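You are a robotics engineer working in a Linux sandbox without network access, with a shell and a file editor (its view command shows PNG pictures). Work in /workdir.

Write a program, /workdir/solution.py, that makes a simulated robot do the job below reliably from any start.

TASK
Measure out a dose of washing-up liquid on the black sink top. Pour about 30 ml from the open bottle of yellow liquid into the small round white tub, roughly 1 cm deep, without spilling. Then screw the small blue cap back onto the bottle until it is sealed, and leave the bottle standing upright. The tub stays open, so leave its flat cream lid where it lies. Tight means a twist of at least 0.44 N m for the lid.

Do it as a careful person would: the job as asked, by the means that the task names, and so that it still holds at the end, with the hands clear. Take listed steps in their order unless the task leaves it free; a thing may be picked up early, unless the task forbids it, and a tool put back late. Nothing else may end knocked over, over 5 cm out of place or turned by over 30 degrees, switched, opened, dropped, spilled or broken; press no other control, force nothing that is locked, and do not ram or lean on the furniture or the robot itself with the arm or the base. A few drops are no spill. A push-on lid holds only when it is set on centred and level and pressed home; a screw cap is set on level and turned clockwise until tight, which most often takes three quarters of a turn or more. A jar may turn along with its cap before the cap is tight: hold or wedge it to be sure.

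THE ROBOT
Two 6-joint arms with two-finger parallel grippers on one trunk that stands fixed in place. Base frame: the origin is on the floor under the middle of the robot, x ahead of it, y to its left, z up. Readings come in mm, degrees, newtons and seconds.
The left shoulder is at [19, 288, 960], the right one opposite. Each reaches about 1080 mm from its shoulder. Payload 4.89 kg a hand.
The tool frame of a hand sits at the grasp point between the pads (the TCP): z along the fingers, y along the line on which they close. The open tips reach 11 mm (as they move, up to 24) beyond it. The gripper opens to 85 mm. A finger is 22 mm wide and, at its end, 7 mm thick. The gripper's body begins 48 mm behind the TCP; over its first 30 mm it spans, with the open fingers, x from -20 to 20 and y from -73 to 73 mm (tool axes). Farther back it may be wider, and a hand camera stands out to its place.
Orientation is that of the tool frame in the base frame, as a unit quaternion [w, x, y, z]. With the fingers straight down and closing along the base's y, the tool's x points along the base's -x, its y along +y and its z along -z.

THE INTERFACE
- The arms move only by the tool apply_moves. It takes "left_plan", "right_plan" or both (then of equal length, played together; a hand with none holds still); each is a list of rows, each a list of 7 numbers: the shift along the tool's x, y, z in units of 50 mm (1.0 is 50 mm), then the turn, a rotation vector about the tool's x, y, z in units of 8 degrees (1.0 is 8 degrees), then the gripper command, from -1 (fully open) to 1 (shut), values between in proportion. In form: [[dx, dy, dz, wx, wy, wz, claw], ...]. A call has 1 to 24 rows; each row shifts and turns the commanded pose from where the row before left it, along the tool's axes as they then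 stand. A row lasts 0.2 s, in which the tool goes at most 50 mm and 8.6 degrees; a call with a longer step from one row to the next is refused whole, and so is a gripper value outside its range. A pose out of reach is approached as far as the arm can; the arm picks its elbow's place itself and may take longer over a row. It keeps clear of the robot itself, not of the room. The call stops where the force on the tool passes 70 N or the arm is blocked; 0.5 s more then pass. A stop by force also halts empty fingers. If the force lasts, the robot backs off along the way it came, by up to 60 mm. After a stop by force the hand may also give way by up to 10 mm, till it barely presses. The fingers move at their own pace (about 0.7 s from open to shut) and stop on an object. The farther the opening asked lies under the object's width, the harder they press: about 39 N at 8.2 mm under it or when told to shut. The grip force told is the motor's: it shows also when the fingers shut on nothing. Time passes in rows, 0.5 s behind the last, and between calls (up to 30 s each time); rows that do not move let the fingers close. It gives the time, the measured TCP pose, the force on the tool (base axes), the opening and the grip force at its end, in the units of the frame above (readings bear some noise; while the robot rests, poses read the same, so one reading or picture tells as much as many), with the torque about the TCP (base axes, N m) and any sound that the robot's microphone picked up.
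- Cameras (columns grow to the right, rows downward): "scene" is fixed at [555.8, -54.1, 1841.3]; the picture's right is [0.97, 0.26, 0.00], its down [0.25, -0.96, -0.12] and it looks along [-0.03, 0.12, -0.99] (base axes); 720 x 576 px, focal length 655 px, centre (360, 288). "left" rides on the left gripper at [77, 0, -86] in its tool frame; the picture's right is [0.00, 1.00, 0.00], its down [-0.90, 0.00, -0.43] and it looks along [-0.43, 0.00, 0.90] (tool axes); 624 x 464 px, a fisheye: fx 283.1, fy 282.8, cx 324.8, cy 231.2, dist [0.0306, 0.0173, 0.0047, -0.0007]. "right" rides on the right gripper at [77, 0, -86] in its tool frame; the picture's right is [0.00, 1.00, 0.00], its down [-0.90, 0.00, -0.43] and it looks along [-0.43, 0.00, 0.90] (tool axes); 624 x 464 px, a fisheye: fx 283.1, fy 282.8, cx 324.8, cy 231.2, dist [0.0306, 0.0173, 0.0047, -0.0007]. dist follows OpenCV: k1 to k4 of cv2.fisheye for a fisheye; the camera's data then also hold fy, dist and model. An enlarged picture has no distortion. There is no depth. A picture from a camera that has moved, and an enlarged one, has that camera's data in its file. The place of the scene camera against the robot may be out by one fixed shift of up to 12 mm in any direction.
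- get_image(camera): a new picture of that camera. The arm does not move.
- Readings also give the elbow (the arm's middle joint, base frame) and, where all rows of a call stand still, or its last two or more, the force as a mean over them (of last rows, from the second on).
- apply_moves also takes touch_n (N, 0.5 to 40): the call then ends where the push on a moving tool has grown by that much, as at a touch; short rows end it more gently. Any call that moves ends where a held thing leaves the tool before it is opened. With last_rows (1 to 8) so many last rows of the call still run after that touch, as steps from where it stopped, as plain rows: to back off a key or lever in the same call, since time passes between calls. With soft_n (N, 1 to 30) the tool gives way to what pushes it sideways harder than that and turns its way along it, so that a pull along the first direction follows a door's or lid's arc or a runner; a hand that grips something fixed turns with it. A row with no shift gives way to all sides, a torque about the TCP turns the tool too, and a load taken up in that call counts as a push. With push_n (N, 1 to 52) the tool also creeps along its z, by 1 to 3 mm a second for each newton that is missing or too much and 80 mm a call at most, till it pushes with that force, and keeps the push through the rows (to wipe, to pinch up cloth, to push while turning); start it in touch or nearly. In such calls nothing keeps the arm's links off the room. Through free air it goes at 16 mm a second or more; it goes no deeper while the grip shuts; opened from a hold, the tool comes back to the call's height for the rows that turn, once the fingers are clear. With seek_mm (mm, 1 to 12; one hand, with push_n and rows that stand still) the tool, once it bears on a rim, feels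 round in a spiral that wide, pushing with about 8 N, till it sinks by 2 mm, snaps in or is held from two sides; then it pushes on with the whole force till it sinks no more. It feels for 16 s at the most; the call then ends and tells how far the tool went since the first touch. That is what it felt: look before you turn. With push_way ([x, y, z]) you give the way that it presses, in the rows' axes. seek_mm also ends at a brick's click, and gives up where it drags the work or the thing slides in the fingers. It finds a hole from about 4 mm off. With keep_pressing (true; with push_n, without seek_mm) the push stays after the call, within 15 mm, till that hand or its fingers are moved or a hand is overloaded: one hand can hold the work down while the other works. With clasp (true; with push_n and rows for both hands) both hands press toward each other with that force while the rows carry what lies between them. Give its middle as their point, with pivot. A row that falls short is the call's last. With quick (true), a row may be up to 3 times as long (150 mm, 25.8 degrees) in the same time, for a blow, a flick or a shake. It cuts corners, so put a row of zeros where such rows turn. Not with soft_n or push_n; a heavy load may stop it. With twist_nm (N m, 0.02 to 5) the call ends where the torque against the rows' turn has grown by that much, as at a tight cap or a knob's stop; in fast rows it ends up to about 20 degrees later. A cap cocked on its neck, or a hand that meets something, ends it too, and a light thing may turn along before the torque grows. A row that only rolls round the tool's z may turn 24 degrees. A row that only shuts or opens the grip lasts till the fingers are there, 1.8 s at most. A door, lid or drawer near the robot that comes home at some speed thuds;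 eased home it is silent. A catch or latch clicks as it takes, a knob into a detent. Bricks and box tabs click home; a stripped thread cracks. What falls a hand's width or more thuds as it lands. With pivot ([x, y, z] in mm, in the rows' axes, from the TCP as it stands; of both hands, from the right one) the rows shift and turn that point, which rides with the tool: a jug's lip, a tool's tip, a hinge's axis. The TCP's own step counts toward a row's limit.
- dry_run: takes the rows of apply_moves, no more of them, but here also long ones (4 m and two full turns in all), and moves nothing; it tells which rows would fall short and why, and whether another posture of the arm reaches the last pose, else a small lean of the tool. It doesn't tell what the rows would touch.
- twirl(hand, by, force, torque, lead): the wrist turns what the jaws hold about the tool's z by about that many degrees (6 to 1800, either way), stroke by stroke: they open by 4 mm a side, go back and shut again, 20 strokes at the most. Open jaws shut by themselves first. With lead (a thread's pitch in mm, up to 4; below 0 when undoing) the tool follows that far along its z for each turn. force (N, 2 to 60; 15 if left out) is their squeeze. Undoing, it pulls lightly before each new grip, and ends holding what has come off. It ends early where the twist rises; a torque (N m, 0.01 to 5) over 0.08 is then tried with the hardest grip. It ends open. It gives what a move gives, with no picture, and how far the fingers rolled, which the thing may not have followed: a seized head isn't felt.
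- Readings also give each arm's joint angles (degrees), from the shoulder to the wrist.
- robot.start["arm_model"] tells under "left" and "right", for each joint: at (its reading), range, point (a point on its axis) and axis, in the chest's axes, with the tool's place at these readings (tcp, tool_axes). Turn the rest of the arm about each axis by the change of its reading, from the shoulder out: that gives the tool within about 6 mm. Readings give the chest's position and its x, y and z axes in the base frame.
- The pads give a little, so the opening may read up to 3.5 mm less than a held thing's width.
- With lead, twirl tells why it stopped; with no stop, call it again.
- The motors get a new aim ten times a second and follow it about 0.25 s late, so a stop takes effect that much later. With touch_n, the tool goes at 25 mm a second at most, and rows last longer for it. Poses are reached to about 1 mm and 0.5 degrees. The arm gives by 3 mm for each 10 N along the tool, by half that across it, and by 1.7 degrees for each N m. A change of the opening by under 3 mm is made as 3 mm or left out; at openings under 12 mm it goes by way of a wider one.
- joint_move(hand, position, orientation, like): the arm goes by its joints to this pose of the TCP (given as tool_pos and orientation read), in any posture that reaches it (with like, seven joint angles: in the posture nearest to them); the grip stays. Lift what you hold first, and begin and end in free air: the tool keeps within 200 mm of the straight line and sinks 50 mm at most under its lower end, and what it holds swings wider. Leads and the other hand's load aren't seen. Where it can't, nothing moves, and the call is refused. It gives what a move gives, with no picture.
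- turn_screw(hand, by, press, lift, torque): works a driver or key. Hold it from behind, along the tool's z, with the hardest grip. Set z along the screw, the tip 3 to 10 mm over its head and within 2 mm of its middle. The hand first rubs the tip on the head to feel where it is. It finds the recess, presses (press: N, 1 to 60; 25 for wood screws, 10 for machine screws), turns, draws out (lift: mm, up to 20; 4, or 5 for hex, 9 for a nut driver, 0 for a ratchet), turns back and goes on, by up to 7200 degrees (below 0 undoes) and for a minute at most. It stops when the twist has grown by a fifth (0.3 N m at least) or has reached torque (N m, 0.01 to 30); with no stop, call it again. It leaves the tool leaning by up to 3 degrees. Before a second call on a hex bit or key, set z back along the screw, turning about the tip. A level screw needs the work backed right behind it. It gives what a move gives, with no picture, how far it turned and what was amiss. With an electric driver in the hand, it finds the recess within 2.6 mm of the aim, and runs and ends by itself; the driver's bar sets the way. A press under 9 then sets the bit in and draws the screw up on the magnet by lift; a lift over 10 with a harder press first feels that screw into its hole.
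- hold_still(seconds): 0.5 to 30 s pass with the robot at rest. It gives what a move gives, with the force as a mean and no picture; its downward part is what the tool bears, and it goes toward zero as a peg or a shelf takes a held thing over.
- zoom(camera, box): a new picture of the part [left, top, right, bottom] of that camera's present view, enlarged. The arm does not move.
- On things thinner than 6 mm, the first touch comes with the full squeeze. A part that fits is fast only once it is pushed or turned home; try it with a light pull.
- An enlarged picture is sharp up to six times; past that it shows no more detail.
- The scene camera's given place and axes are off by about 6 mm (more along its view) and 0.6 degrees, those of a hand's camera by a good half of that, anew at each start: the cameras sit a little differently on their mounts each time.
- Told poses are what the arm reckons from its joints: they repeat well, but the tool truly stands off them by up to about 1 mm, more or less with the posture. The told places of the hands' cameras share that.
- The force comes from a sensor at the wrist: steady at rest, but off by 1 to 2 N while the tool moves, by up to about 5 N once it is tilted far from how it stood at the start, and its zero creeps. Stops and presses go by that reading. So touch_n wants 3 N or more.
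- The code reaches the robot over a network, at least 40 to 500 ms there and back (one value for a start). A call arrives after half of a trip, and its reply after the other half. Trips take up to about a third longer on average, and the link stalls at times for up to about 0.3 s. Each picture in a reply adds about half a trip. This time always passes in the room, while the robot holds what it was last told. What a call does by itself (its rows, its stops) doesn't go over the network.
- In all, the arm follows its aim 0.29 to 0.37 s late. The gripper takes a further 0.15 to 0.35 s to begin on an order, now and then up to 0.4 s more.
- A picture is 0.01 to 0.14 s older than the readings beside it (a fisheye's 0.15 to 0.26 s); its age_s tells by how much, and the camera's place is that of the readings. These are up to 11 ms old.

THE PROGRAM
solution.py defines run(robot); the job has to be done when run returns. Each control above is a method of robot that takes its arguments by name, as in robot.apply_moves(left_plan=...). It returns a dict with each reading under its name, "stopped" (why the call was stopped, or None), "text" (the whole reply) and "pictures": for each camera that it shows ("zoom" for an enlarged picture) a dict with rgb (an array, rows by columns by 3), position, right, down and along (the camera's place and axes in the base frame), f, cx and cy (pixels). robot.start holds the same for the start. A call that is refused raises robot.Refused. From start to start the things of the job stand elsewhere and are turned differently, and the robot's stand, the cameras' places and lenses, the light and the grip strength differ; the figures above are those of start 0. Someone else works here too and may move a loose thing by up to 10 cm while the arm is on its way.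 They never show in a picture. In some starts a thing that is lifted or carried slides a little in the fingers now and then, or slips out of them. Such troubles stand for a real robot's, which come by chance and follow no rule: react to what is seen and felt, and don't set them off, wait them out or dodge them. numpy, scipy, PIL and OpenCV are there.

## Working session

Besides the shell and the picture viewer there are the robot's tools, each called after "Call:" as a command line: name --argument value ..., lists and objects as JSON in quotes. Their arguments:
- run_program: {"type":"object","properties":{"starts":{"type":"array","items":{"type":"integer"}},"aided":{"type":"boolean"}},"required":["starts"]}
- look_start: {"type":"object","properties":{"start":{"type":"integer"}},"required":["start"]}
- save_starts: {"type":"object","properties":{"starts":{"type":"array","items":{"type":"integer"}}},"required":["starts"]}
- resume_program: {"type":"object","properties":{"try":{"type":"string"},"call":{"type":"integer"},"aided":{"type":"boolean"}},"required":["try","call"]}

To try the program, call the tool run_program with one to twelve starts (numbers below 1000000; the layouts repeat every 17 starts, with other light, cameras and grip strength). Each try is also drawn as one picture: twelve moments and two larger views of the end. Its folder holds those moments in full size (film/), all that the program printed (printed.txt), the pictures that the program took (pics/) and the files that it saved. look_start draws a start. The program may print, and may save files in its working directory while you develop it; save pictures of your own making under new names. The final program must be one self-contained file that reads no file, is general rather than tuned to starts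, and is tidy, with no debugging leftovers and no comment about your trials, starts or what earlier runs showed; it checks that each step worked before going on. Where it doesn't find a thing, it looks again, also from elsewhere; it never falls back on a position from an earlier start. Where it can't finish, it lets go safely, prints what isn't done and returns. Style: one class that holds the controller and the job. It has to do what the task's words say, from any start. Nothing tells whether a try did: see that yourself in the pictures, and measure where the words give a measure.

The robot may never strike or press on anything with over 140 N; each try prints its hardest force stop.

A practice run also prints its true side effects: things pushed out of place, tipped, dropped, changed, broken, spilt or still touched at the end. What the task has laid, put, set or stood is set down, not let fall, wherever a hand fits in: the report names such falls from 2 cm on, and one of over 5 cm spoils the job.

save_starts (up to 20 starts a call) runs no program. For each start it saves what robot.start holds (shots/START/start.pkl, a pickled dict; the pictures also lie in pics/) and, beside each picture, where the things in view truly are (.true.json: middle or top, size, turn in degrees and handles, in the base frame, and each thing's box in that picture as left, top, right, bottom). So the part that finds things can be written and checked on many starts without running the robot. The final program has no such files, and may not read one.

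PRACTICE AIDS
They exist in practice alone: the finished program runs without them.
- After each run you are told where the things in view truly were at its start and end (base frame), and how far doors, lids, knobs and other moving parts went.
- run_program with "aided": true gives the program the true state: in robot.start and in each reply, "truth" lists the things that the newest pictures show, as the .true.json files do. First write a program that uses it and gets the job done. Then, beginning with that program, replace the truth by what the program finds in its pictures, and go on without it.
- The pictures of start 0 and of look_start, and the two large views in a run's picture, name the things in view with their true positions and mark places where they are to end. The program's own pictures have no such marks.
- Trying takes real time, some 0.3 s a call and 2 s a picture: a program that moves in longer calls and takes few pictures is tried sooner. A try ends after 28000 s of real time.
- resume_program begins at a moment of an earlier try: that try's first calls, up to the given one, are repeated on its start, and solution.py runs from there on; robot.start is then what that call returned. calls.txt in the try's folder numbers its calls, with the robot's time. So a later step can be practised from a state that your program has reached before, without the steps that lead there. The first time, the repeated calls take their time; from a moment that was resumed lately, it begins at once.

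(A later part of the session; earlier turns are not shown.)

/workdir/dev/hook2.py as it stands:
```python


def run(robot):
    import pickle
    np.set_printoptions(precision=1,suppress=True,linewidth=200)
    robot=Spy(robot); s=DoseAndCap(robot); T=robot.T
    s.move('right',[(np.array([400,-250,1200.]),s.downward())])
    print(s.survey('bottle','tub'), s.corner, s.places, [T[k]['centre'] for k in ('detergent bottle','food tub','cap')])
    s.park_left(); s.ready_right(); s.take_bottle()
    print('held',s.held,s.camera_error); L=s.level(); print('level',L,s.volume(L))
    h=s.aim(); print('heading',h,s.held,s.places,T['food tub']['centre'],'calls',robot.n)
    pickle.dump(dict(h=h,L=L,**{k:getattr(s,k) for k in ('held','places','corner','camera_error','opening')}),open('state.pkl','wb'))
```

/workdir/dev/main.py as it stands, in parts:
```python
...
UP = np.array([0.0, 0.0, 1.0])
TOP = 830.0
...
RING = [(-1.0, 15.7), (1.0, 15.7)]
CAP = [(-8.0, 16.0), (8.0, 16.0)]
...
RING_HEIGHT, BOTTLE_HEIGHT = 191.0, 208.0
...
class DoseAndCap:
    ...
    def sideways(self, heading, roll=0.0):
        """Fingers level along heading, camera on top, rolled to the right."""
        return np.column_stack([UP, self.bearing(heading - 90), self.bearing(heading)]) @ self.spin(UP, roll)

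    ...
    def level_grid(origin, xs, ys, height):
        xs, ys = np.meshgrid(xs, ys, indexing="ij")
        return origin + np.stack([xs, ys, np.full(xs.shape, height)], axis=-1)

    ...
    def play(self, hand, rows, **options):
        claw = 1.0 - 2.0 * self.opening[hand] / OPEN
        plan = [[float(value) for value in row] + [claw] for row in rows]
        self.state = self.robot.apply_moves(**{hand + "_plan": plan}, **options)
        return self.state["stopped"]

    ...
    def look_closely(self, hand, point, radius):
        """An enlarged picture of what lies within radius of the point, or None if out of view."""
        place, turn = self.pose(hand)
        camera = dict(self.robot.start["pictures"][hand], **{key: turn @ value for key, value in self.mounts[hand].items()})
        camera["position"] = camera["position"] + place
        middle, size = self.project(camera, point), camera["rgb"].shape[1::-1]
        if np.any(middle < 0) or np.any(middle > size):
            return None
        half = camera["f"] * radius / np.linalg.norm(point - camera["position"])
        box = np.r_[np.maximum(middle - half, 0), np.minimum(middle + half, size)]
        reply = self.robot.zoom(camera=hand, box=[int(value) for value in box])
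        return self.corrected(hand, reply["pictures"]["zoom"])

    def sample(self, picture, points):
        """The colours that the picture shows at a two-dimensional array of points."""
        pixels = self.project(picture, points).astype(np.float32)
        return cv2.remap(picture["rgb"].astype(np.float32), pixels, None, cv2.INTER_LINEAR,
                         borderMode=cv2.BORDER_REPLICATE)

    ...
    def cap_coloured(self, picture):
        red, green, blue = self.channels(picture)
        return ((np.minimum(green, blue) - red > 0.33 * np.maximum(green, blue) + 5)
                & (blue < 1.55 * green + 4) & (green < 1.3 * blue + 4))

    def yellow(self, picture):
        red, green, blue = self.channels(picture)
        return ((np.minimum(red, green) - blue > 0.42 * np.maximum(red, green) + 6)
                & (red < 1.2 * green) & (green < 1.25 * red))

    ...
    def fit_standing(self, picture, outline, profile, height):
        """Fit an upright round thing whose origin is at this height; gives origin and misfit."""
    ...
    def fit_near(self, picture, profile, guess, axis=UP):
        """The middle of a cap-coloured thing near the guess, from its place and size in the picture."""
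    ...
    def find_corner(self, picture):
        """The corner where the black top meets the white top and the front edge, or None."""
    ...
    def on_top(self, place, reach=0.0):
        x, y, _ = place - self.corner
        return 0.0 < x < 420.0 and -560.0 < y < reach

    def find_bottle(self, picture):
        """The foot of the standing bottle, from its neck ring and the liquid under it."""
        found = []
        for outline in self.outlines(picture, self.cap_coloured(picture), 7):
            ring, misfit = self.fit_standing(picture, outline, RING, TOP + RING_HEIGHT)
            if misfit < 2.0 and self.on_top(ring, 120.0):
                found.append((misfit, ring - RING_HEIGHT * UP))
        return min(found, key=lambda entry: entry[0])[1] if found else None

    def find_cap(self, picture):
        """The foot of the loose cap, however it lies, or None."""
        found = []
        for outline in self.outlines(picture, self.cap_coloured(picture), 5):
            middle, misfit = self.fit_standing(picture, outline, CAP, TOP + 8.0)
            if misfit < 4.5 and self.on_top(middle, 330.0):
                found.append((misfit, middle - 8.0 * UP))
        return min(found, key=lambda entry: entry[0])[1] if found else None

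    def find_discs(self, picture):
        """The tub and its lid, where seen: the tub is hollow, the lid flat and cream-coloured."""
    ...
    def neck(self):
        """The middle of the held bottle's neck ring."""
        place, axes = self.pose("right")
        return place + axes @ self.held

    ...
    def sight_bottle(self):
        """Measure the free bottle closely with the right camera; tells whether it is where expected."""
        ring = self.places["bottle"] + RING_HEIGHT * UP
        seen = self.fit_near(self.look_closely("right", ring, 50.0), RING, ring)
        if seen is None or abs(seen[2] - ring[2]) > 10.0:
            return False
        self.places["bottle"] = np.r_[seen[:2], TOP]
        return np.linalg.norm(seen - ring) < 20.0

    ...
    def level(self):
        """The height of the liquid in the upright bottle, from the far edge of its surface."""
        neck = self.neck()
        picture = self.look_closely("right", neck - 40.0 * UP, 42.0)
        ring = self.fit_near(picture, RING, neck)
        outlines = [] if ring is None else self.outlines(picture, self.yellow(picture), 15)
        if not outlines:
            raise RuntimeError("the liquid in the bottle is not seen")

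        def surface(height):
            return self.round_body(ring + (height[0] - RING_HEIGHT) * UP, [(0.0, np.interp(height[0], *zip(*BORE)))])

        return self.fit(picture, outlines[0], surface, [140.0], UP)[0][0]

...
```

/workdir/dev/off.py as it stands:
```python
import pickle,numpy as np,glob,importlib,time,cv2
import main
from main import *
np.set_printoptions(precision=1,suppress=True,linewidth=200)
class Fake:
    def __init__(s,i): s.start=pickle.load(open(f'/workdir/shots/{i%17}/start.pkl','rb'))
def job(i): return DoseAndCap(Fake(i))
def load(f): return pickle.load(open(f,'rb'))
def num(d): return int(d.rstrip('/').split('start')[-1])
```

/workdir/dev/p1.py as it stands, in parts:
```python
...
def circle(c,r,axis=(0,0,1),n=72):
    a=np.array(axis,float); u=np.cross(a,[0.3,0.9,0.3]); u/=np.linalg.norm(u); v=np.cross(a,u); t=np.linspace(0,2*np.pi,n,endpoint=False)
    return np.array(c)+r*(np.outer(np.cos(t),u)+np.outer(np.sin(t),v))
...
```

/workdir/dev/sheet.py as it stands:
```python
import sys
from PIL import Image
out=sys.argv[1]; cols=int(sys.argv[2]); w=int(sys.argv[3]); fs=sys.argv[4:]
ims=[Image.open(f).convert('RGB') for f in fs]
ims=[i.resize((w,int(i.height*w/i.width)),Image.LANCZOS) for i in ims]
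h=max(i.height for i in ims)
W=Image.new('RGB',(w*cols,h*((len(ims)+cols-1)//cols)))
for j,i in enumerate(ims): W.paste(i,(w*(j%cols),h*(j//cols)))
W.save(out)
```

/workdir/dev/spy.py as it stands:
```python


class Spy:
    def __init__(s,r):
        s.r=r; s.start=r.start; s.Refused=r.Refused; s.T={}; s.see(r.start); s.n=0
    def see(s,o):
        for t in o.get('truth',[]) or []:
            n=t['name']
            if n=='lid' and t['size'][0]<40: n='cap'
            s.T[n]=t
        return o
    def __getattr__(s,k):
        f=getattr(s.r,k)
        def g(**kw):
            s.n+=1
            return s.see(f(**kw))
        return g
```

View /workdir/pics/a.png

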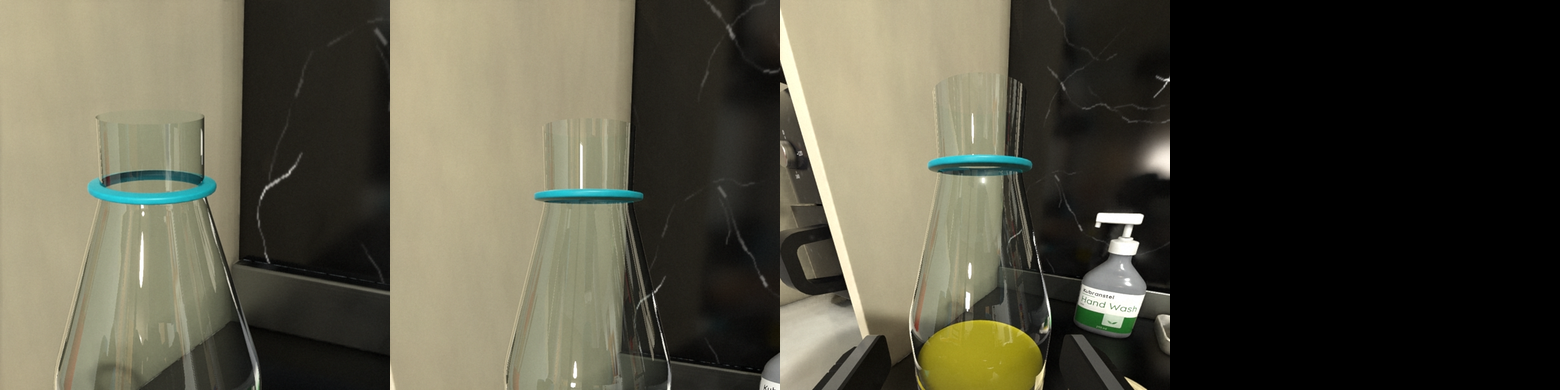

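```bash
cd /workdir/dev; python - <<'E'
s=open('main.py').read()
s=s.replace('''        camera["position"] = camera["position"] + place
''','''        camera["position"] = camera["position"] + place + turn @ self.camera_error[hand]
''')
s=s.replace("abs(seen[2] - ring[2]) > 10.0","abs(seen[2] - ring[2]) > 18.0").replace("return np.linalg.norm(seen - ring) < 20.0","return np.linalg.norm((seen - ring)[:2]) < 25.0")
s=s.replace('''        neck = self.neck()
        picture = self.look_closely("right", neck - 40.0 * UP, 42.0)
        ring = self.fit_near(picture, RING, neck)
        outlines = [] if ring is None else self.outlines(picture, self.yellow(picture), 15)
''','''        ring = self.neck()
        picture = self.look_closely("right", ring - 45.0 * UP, 42.0)
        outlines = self.outlines(picture, self.yellow(picture), 15)
''')
open('main.py','w').write(s)
E
cat >> off.py <<'E'
import json
def pic(f):
    f=f.replace('.png','').replace('.json',''); j=json.load(open(f+'.json')); j=j.get('camera_data',j)
    p={k:(np.array(v) if isinstance(v,list) else v) for k,v in j.items()}; p['rgb']=cv2.imread(f+'.png')[...,::-1].copy(); return p
E
cat ../runs/012_start33/pics/003_left.json | head -c 600; cat > t5.py <<'E'
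from off import *
import sys
s=job(num(sys.argv[1])); ims=[]
for n in sys.argv[2:]:
    p=pic(f'{sys.argv[1]}/pics/{n}_left')
    if s.corner is None: s.corner=s.find_corner(p)
    print(s.corner,s.find_discs(p),s.find_cap(p),s.find_bottle(p))
    print('  ',[(np.round(s.fit_standing(p,o,RING,1021)[1],1),np.round(s.fit_standing(p,o,CAP,838)[1],1)) for o in s.outlines(p,s.cap_coloured(p),7)])
    im=p['rgb'].copy(); im[s.cap_coloured(p)]=(255,0,255); ims.append(im)
cv2.imwrite('../pics/a.png',np.hstack(ims)[...,::-1])
E
python t5.py ../runs/012_start33 003 006 008
```

```text
{"position": [399.4, 19.7, 1289.6], "right": [-0.0026, 1.0, -0.0023], "down": [0.7034, 0.0035, 0.7107], "along": [0.7107, 0.0002, -0.7035], "f": 283.1, "cx": 324.8, "cy": 231.2, "fy": 282.8, "dist": [0.0306, 0.0173, 0.0047, -0.0007], "model": "fisheye", "age_s": 0.215}[424. 222. 830.] {'lid': array([725.3, -10.1, 830. ]), 'tub': array([470., -78., 830.])} [522.8 209.  830. ] None
   [(np.float64(2.1), np.float64(10.0)), (np.float64(3.9), np.float64(1.4))]
[424. 222. 830.] {'lid': array([718.1,  -8.3, 830. ]), 'tub': array([465., -79., 830.])} [518.7 210.7 830. ] None
   [(np.float64(4.6), np.float64(1.8)), (np.float64(6.0), np.float64(4.0))]
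[424. 222. 830.] {'lid': array([726.2,  -5.3, 830. ]), 'tub': array([472., -73., 830.])} [523.1 208.4 830. ] [608.6  73.6 830. ]
   [(np.float64(0.9), np.float64(6.9)), (np.float64(3.7), np.float64(0.9))]
```

View /workdir/pics/a.png

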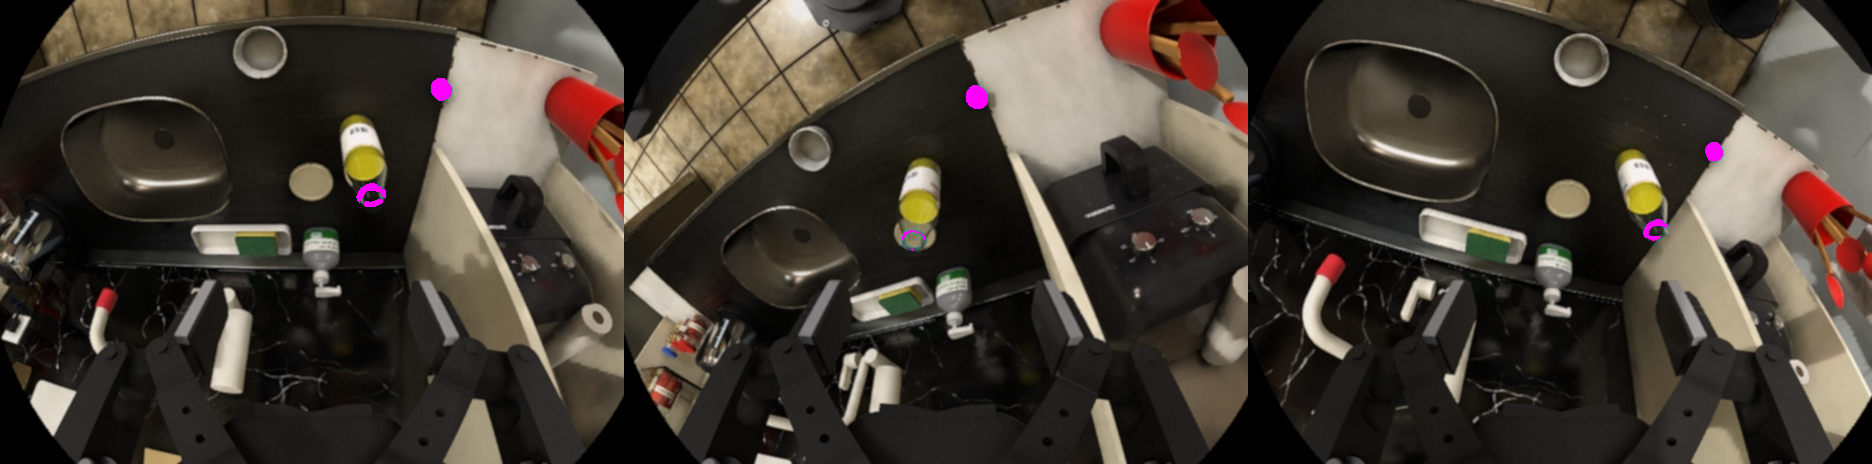

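```bash
cd /workdir/dev; python - <<'E'
s=open('main.py').read()
a=s.index('    def find_bottle(self'); b=s.index('    def find_cap(self')
s=s[:a]+'''    def find_bottle(self, picture):
        """The foot of the standing bottle, from its neck ring and the liquid under it, or None."""
        liquid, found = dict(picture, rgb=self.yellow(picture)), []
        for outline in self.outlines(picture, self.cap_coloured(picture), 7):
            ring, misfit = self.fit_standing(picture, outline, RING, TOP + RING_HEIGHT)
            if misfit < 6.0 and self.on_top(ring, 120.0):
                foot = ring - RING_HEIGHT * UP
                if self.sample(liquid, foot + np.outer([5, 15, 25, 115, 120, 125], UP)[None]).mean() > 0.3:
                    found.append((misfit, foot))
        return min(found, key=lambda entry: entry[0])[1] if found else None

'''+s[b:]
open('main.py','w').write(s)
E
python t5.py ../runs/012_start33 003 006 008 | grep -v '^ '; cat main.py spy.py hook2.py > ../solution.py
```

```text
[424. 222. 830.] {'lid': array([725.3, -10.1, 830. ]), 'tub': array([470., -78., 830.])} [522.8 209.  830. ] [607.1  74.6 830. ]
[424. 222. 830.] {'lid': array([718.1,  -8.3, 830. ]), 'tub': array([465., -79., 830.])} [518.7 210.7 830. ] [603.9  74.1 830. ]
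[424. 222. 830.] {'lid': array([726.2,  -5.3, 830. ]), 'tub': array([472., -73., 830.])} [523.1 208.4 830. ] [608.6  73.6 830. ]
```

Call:
run_program --starts '[33,3]' --aided true

```text
start 33: the program crashed; ended at 84 s after 61 calls; force stops 0; side effects: detergent is still touched; picture: runs/013_start33/film.png
truly, at the start (base frame, mm): detergent bottle middle [606.0, 82.0, 934.0], turned 153.0 degrees; food tub middle [465.0, -69.0, 844.0], turned -126.0 degrees; air fryer timer dial middle [698.0, 347.0, 1066.0], turned to 0.0 degrees (shut 0.0, open 270.0); silicone spoon middle [500.0, 448.0, 965.0], turned -90.0 degrees; air fryer temperature dial middle [698.0, 437.0, 1066.0], turned to 0.0 degrees (shut 0.0, open 270.0); silicone spoon middle [453.0, 495.0, 966.0], turned 180.0 degrees; silicone spoon middle [547.0, 495.0, 965.0], turned 0.0 degrees; white cloth middle [495.0, 649.0, 1264.0], its own corners [[398.0, 654.0, 955.0], [592.0, 645.0, 947.0], [604.0, 666.0, 1160.0], [396.0, 655.0, 1156.0]], 3% lying open; squashed roll of baking paper middle [780.0, 440.0, 1176.0], turned -90.0 degrees; silicone spoon middle [500.0, 540.0, 961.0], turned 89.0 degrees; utensil pot middle [500.0, 495.0, 898.0], turned -90.0 degrees; lid middle [520.0, 220.0, 838.0], turned -90.0 degrees; air fryer basket middle [754.0, 392.0, 922.0], slid to 0.0 (shut 0.0, open 145.0); kitchen tap lever middle [850.0, -219.0, 1029.0], turned to 0.0 degrees (shut 0.0, open 90.0)
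truly, at the end (base frame, mm): detergent bottle middle [514.0, 72.0, 955.0], turned 125.0 degrees; food tub middle [465.0, -69.0, 844.0], turned -126.0 degrees; lid middle [520.0, 220.0, 838.0], turned -90.0 degrees; lid middle [720.0, 0.0, 835.0], turned -90.0 degrees; silicone spoon middle [500.0, 448.0, 965.0], turned -90.0 degrees; silicone spoon middle [453.0, 495.0, 966.0], turned 180.0 degrees; air fryer timer dial middle [698.0, 347.0, 1066.0], turned to 0.0 degrees (shut 0.0, open 270.0); silicone spoon middle [547.0, 495.0, 965.0], turned 0.0 degrees; white cloth middle [495.0, 649.0, 1264.0], its own corners [[398.0, 654.0, 955.0], [592.0, 645.0, 947.0], [604.0, 666.0, 1160.0], [396.0, 655.0, 1156.0]], 3% lying open; soap dispenser pump middle [870.0, 29.0, 988.0], slid to -0.0 (shut 0.0, open 13.0); air fryer temperature dial middle [698.0, 437.0, 1066.0], turned to 0.0 degrees (shut 0.0, open 270.0); silicone spoon middle [500.0, 540.0, 961.0], turned 89.0 degrees; soap dispenser middle [870.0, 19.0, 898.0], turned -90.0 degrees; air fryer basket middle [754.0, 392.0, 922.0], slid to 0.0 (shut 0.0, open 145.0); utensil pot middle [500.0, 495.0, 898.0], turned -90.0 degrees; squashed roll of baking paper middle [780.0, 440.0, 1176.0], turned -90.0 degrees
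truly, parts that move: air fryer timer dial turns from 0 (shut) to 270 (open) degrees: 0 at the start, 0 to 0 on the way, 0 at the end; air fryer temperature dial turns from 0 (shut) to 270 (open) degrees: 0 at the start, 0 to 0 on the way, 0 at the end; air fryer basket slides from 0 (shut) to 145 (open) mm: 0 at the start, 0 to 0 on the way, 0 at the end; kitchen tap lever turns from 0 (shut) to 90 (open) degrees: 0 at the start, 0 to 0 on the way, 0 at the end; soap dispenser pump slides from 0 (shut) to 13 (open) mm: -0 at the start, -0 to -0 on the way, -0 at the end
True [428. 222. 830.] {'lid': array([724.3,  -9.1, 830. ]), 'tub': array([469., -77., 830.]), 'cap': array([521.9, 209.9, 830. ]), 'bottle': array([606.3,  74.9, 830. ])} [[606.0, 82.0, 934.0], [465.0, -69.0, 844.0], [520.0, 220.0, 838.0]]
held [75.5  0.  -6.8] {'left': array([0., 0., 0.]), 'right': array([-9.7,  4.5,  0. ])}
level 117.10955934981727 288.44185655372263
Traceback (most recent call last):
  File "solution.py", line 759, in run
    h=s.aim(); print('heading',h,s.held,s.places,T['food tub']['centre'],'calls',robot.n)
  File "solution.py", line 731, in aim
    raise RuntimeError("the tub is not seen under the bottle's lip")
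RuntimeError: the tub is not seen under the bottle's lip

start 3: the program ran to its end; ended at 57 s after 47 calls; force stops 0; side effects: detergent tipped; detergent is still touched; picture: runs/013_start3/film.png
truly, at the start (base frame, mm): detergent bottle middle [670.0, -122.0, 934.0], turned 163.0 degrees; food tub middle [569.0, -87.0, 844.0], turned 89.0 degrees
truly, at the end (base frame, mm): detergent bottle middle [600.0, -8.0, 948.0], turned 123.0 degrees; food tub middle [569.0, -87.0, 844.0], turned 89.0 degrees; lid middle [770.0, -50.0, 835.0], turned -90.0 degrees; lid middle [570.0, 170.0, 838.0], turned -90.0 degrees; silicone spoon middle [503.0, 445.0, 966.0], turned 180.0 degrees; silicone spoon middle [550.0, 398.0, 965.0], turned -90.0 degrees; soap dispenser pump middle [920.0, -118.0, 988.0], slid to -0.0 (shut 0.0, open 13.0); white cloth middle [545.0, 599.0, 1264.0], its own corners [[448.0, 604.0, 955.0], [642.0, 595.0, 947.0], [653.0, 616.0, 1160.0], [446.0, 606.0, 1156.0]], 3% lying open; soap dispenser middle [920.0, -128.0, 898.0], turned -90.0 degrees; silicone spoon middle [597.0, 445.0, 965.0], turned 0.0 degrees; silicone spoon middle [550.0, 491.0, 961.0], turned 89.0 degrees; air fryer timer dial middle [748.0, 297.0, 1066.0], turned to 0.0 degrees (shut 0.0, open 270.0); kitchen tap lever middle [900.0, -269.0, 1029.0], turned to 0.0 degrees (shut 0.0, open 90.0); air fryer temperature dial middle [748.0, 387.0, 1066.0], turned to 0.0 degrees (shut 0.0, open 270.0); utensil pot middle [550.0, 445.0, 898.0], turned -90.0 degrees; air fryer basket middle [804.0, 342.0, 922.0], slid to 0.0 (shut 0.0, open 145.0)
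truly, parts that move: air fryer timer dial turns from 0 (shut) to 270 (open) degrees: 0 at the start, 0 to 0 on the way, 0 at the end; air fryer temperature dial turns from 0 (shut) to 270 (open) degrees: 0 at the start, 0 to 0 on the way, 0 at the end; kitchen tap lever turns from 0 (shut) to 90 (open) degrees: 0 at the start, 0 to 0 on the way, 0 at the end; soap dispenser pump slides from 0 (shut) to 13 (open) mm: -0 at the start, -0 to -0 on the way, -0 at the end; air fryer basket slides from 0 (shut) to 145 (open) mm: 0 at the start, 0 to 0 on the way, 0 at the end
True [478. 176. 830.] {'lid': array([772.9, -53.1, 830. ]), 'tub': array([572., -90., 830.]), 'cap': array([570.9, 161.3, 830. ]), 'bottle': array([ 670.9, -124.1,  830. ])} [[670.0, -122.0, 934.0], [569.0, -87.0, 844.0], [570.0, 170.0, 838.0]]
held [75.7  0.  -8.6] {'left': array([0., 0., 0.]), 'right': array([0.2, 0.7, 0. ])}
level 169.37568885692366 392.26992349318147
heading -20 [74.5 -0.7 -6.9] {'lid': array([772.9, -53.1, 830. ]), 'tub': array([569., -88., 830.]), 'cap': array([570.9, 161.3, 830. ])} [569.0, -87.0, 844.0] calls 47
```

```bash
cd /workdir; python dev/sheet.py pics/a.png 3 520 $(ls runs/013_start33/pics/*_right.png | tail -2) $(ls runs/013_start3/pics/*_right.png | tail -1) runs/013_start3/film/*.png 2>/dev/null; ls runs/013_start3/film; cat runs/013_start3/calls.txt | cut -d' ' -f2,4 | tr '\n' ';' | sed 's/apply_moves/m/g'; python dev/sheet.py pics/a.png 3 520 $(ls runs/013_start33/pics/*_right.png | tail -2) $(ls runs/013_start3/pics/*_right.png | tail -1)
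```

```text
00_0s.png
01_6s.png
02_13s.png
03_19s.png
04_24s.png
05_30s.png
06_30s.png
07_36s.png
08_42s.png
09_48s.png
10_54s.png
11_57s.png
1.6 m;3.7 m;3.8 get_image;6.1 m;6.2 get_image;8.8 m;8.9 get_image;12.6 m;16.3 joint_move;18.8 m;18.9 zoom;20.6 m;20.7 zoom;22.7 m;22.8 zoom;24.0 m;26.4 m;26.5 zoom;26.7 zoom;28.1 m;28.2 zoom;30.3 m;30.4 zoom;32.4 m;32.5 zoom;34.5 m;34.6 zoom;36.3 m;37.9 m;38.0 zoom;39.5 m;41.9 m;42.0 zoom;44.2 m;44.2 zoom;46.7 m;46.8 zoom;48.2 m;50.7 m;50.8 zoom;52.2 m;52.3 zoom;53.5 m;53.6 zoom;56.7 m;56.8 zoom;56.9 get_image;
```

View /workdir/pics/a.png

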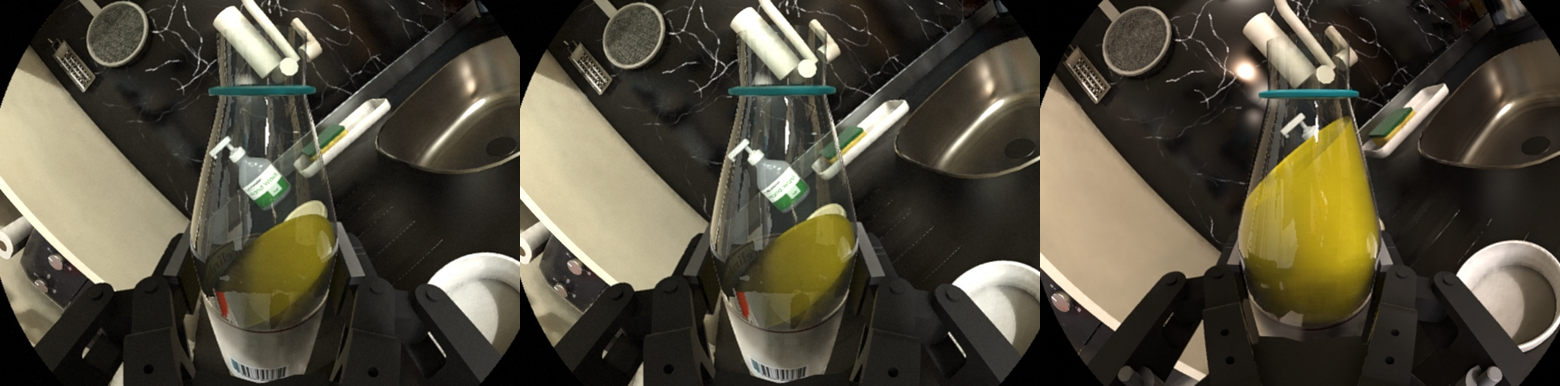

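```bash
cd /workdir/dev; cat > t6.py <<'E'
from off import *
s=job(33); f=sorted(glob.glob('../runs/013_start33/pics/*_right.png'))[-1]; p=pic(f)
R=s.sideways(-20,40); p['position']=p['position']+R@[-9.7,4.5,0]
guess=np.array([469,-77,830.]); reach=20
span = np.arange(-reach - 45, reach + 46)
col=s.sample(p, s.level_grid(guess, span, span, 27)); light = np.log(col.mean(axis=2) + 12.0)
x, y = np.mgrid[-45:46, -45:46]
radius, away = np.hypot(x, y), (guess - p["position"])[:2]
far = x * away[0] + y * away[1] > -0.3 * radius * np.linalg.norm(away)
inside, outside = far & (radius > 36) & (radius <= 39), far & (radius > 39) & (radius <= 42)
pattern = inside / inside.sum() - outside / outside.sum()
score = cv2.matchTemplate(light, pattern.astype(np.float32), cv2.TM_CCORR)
print(score.max(),np.array(np.unravel_index(np.argmax(score), score.shape)) - reach,away)
im=cv2.resize(col.astype(np.uint8),None,fx=4,fy=4); cv2.circle(im,((65+8)*4,(65-4)*4),39*4,(255,0,0)); cv2.imwrite('../pics/a.png',im[...,::-1])
E
python t6.py
```

```text
0.7282137 [-19   9] [ 67.6 -41.3]
```

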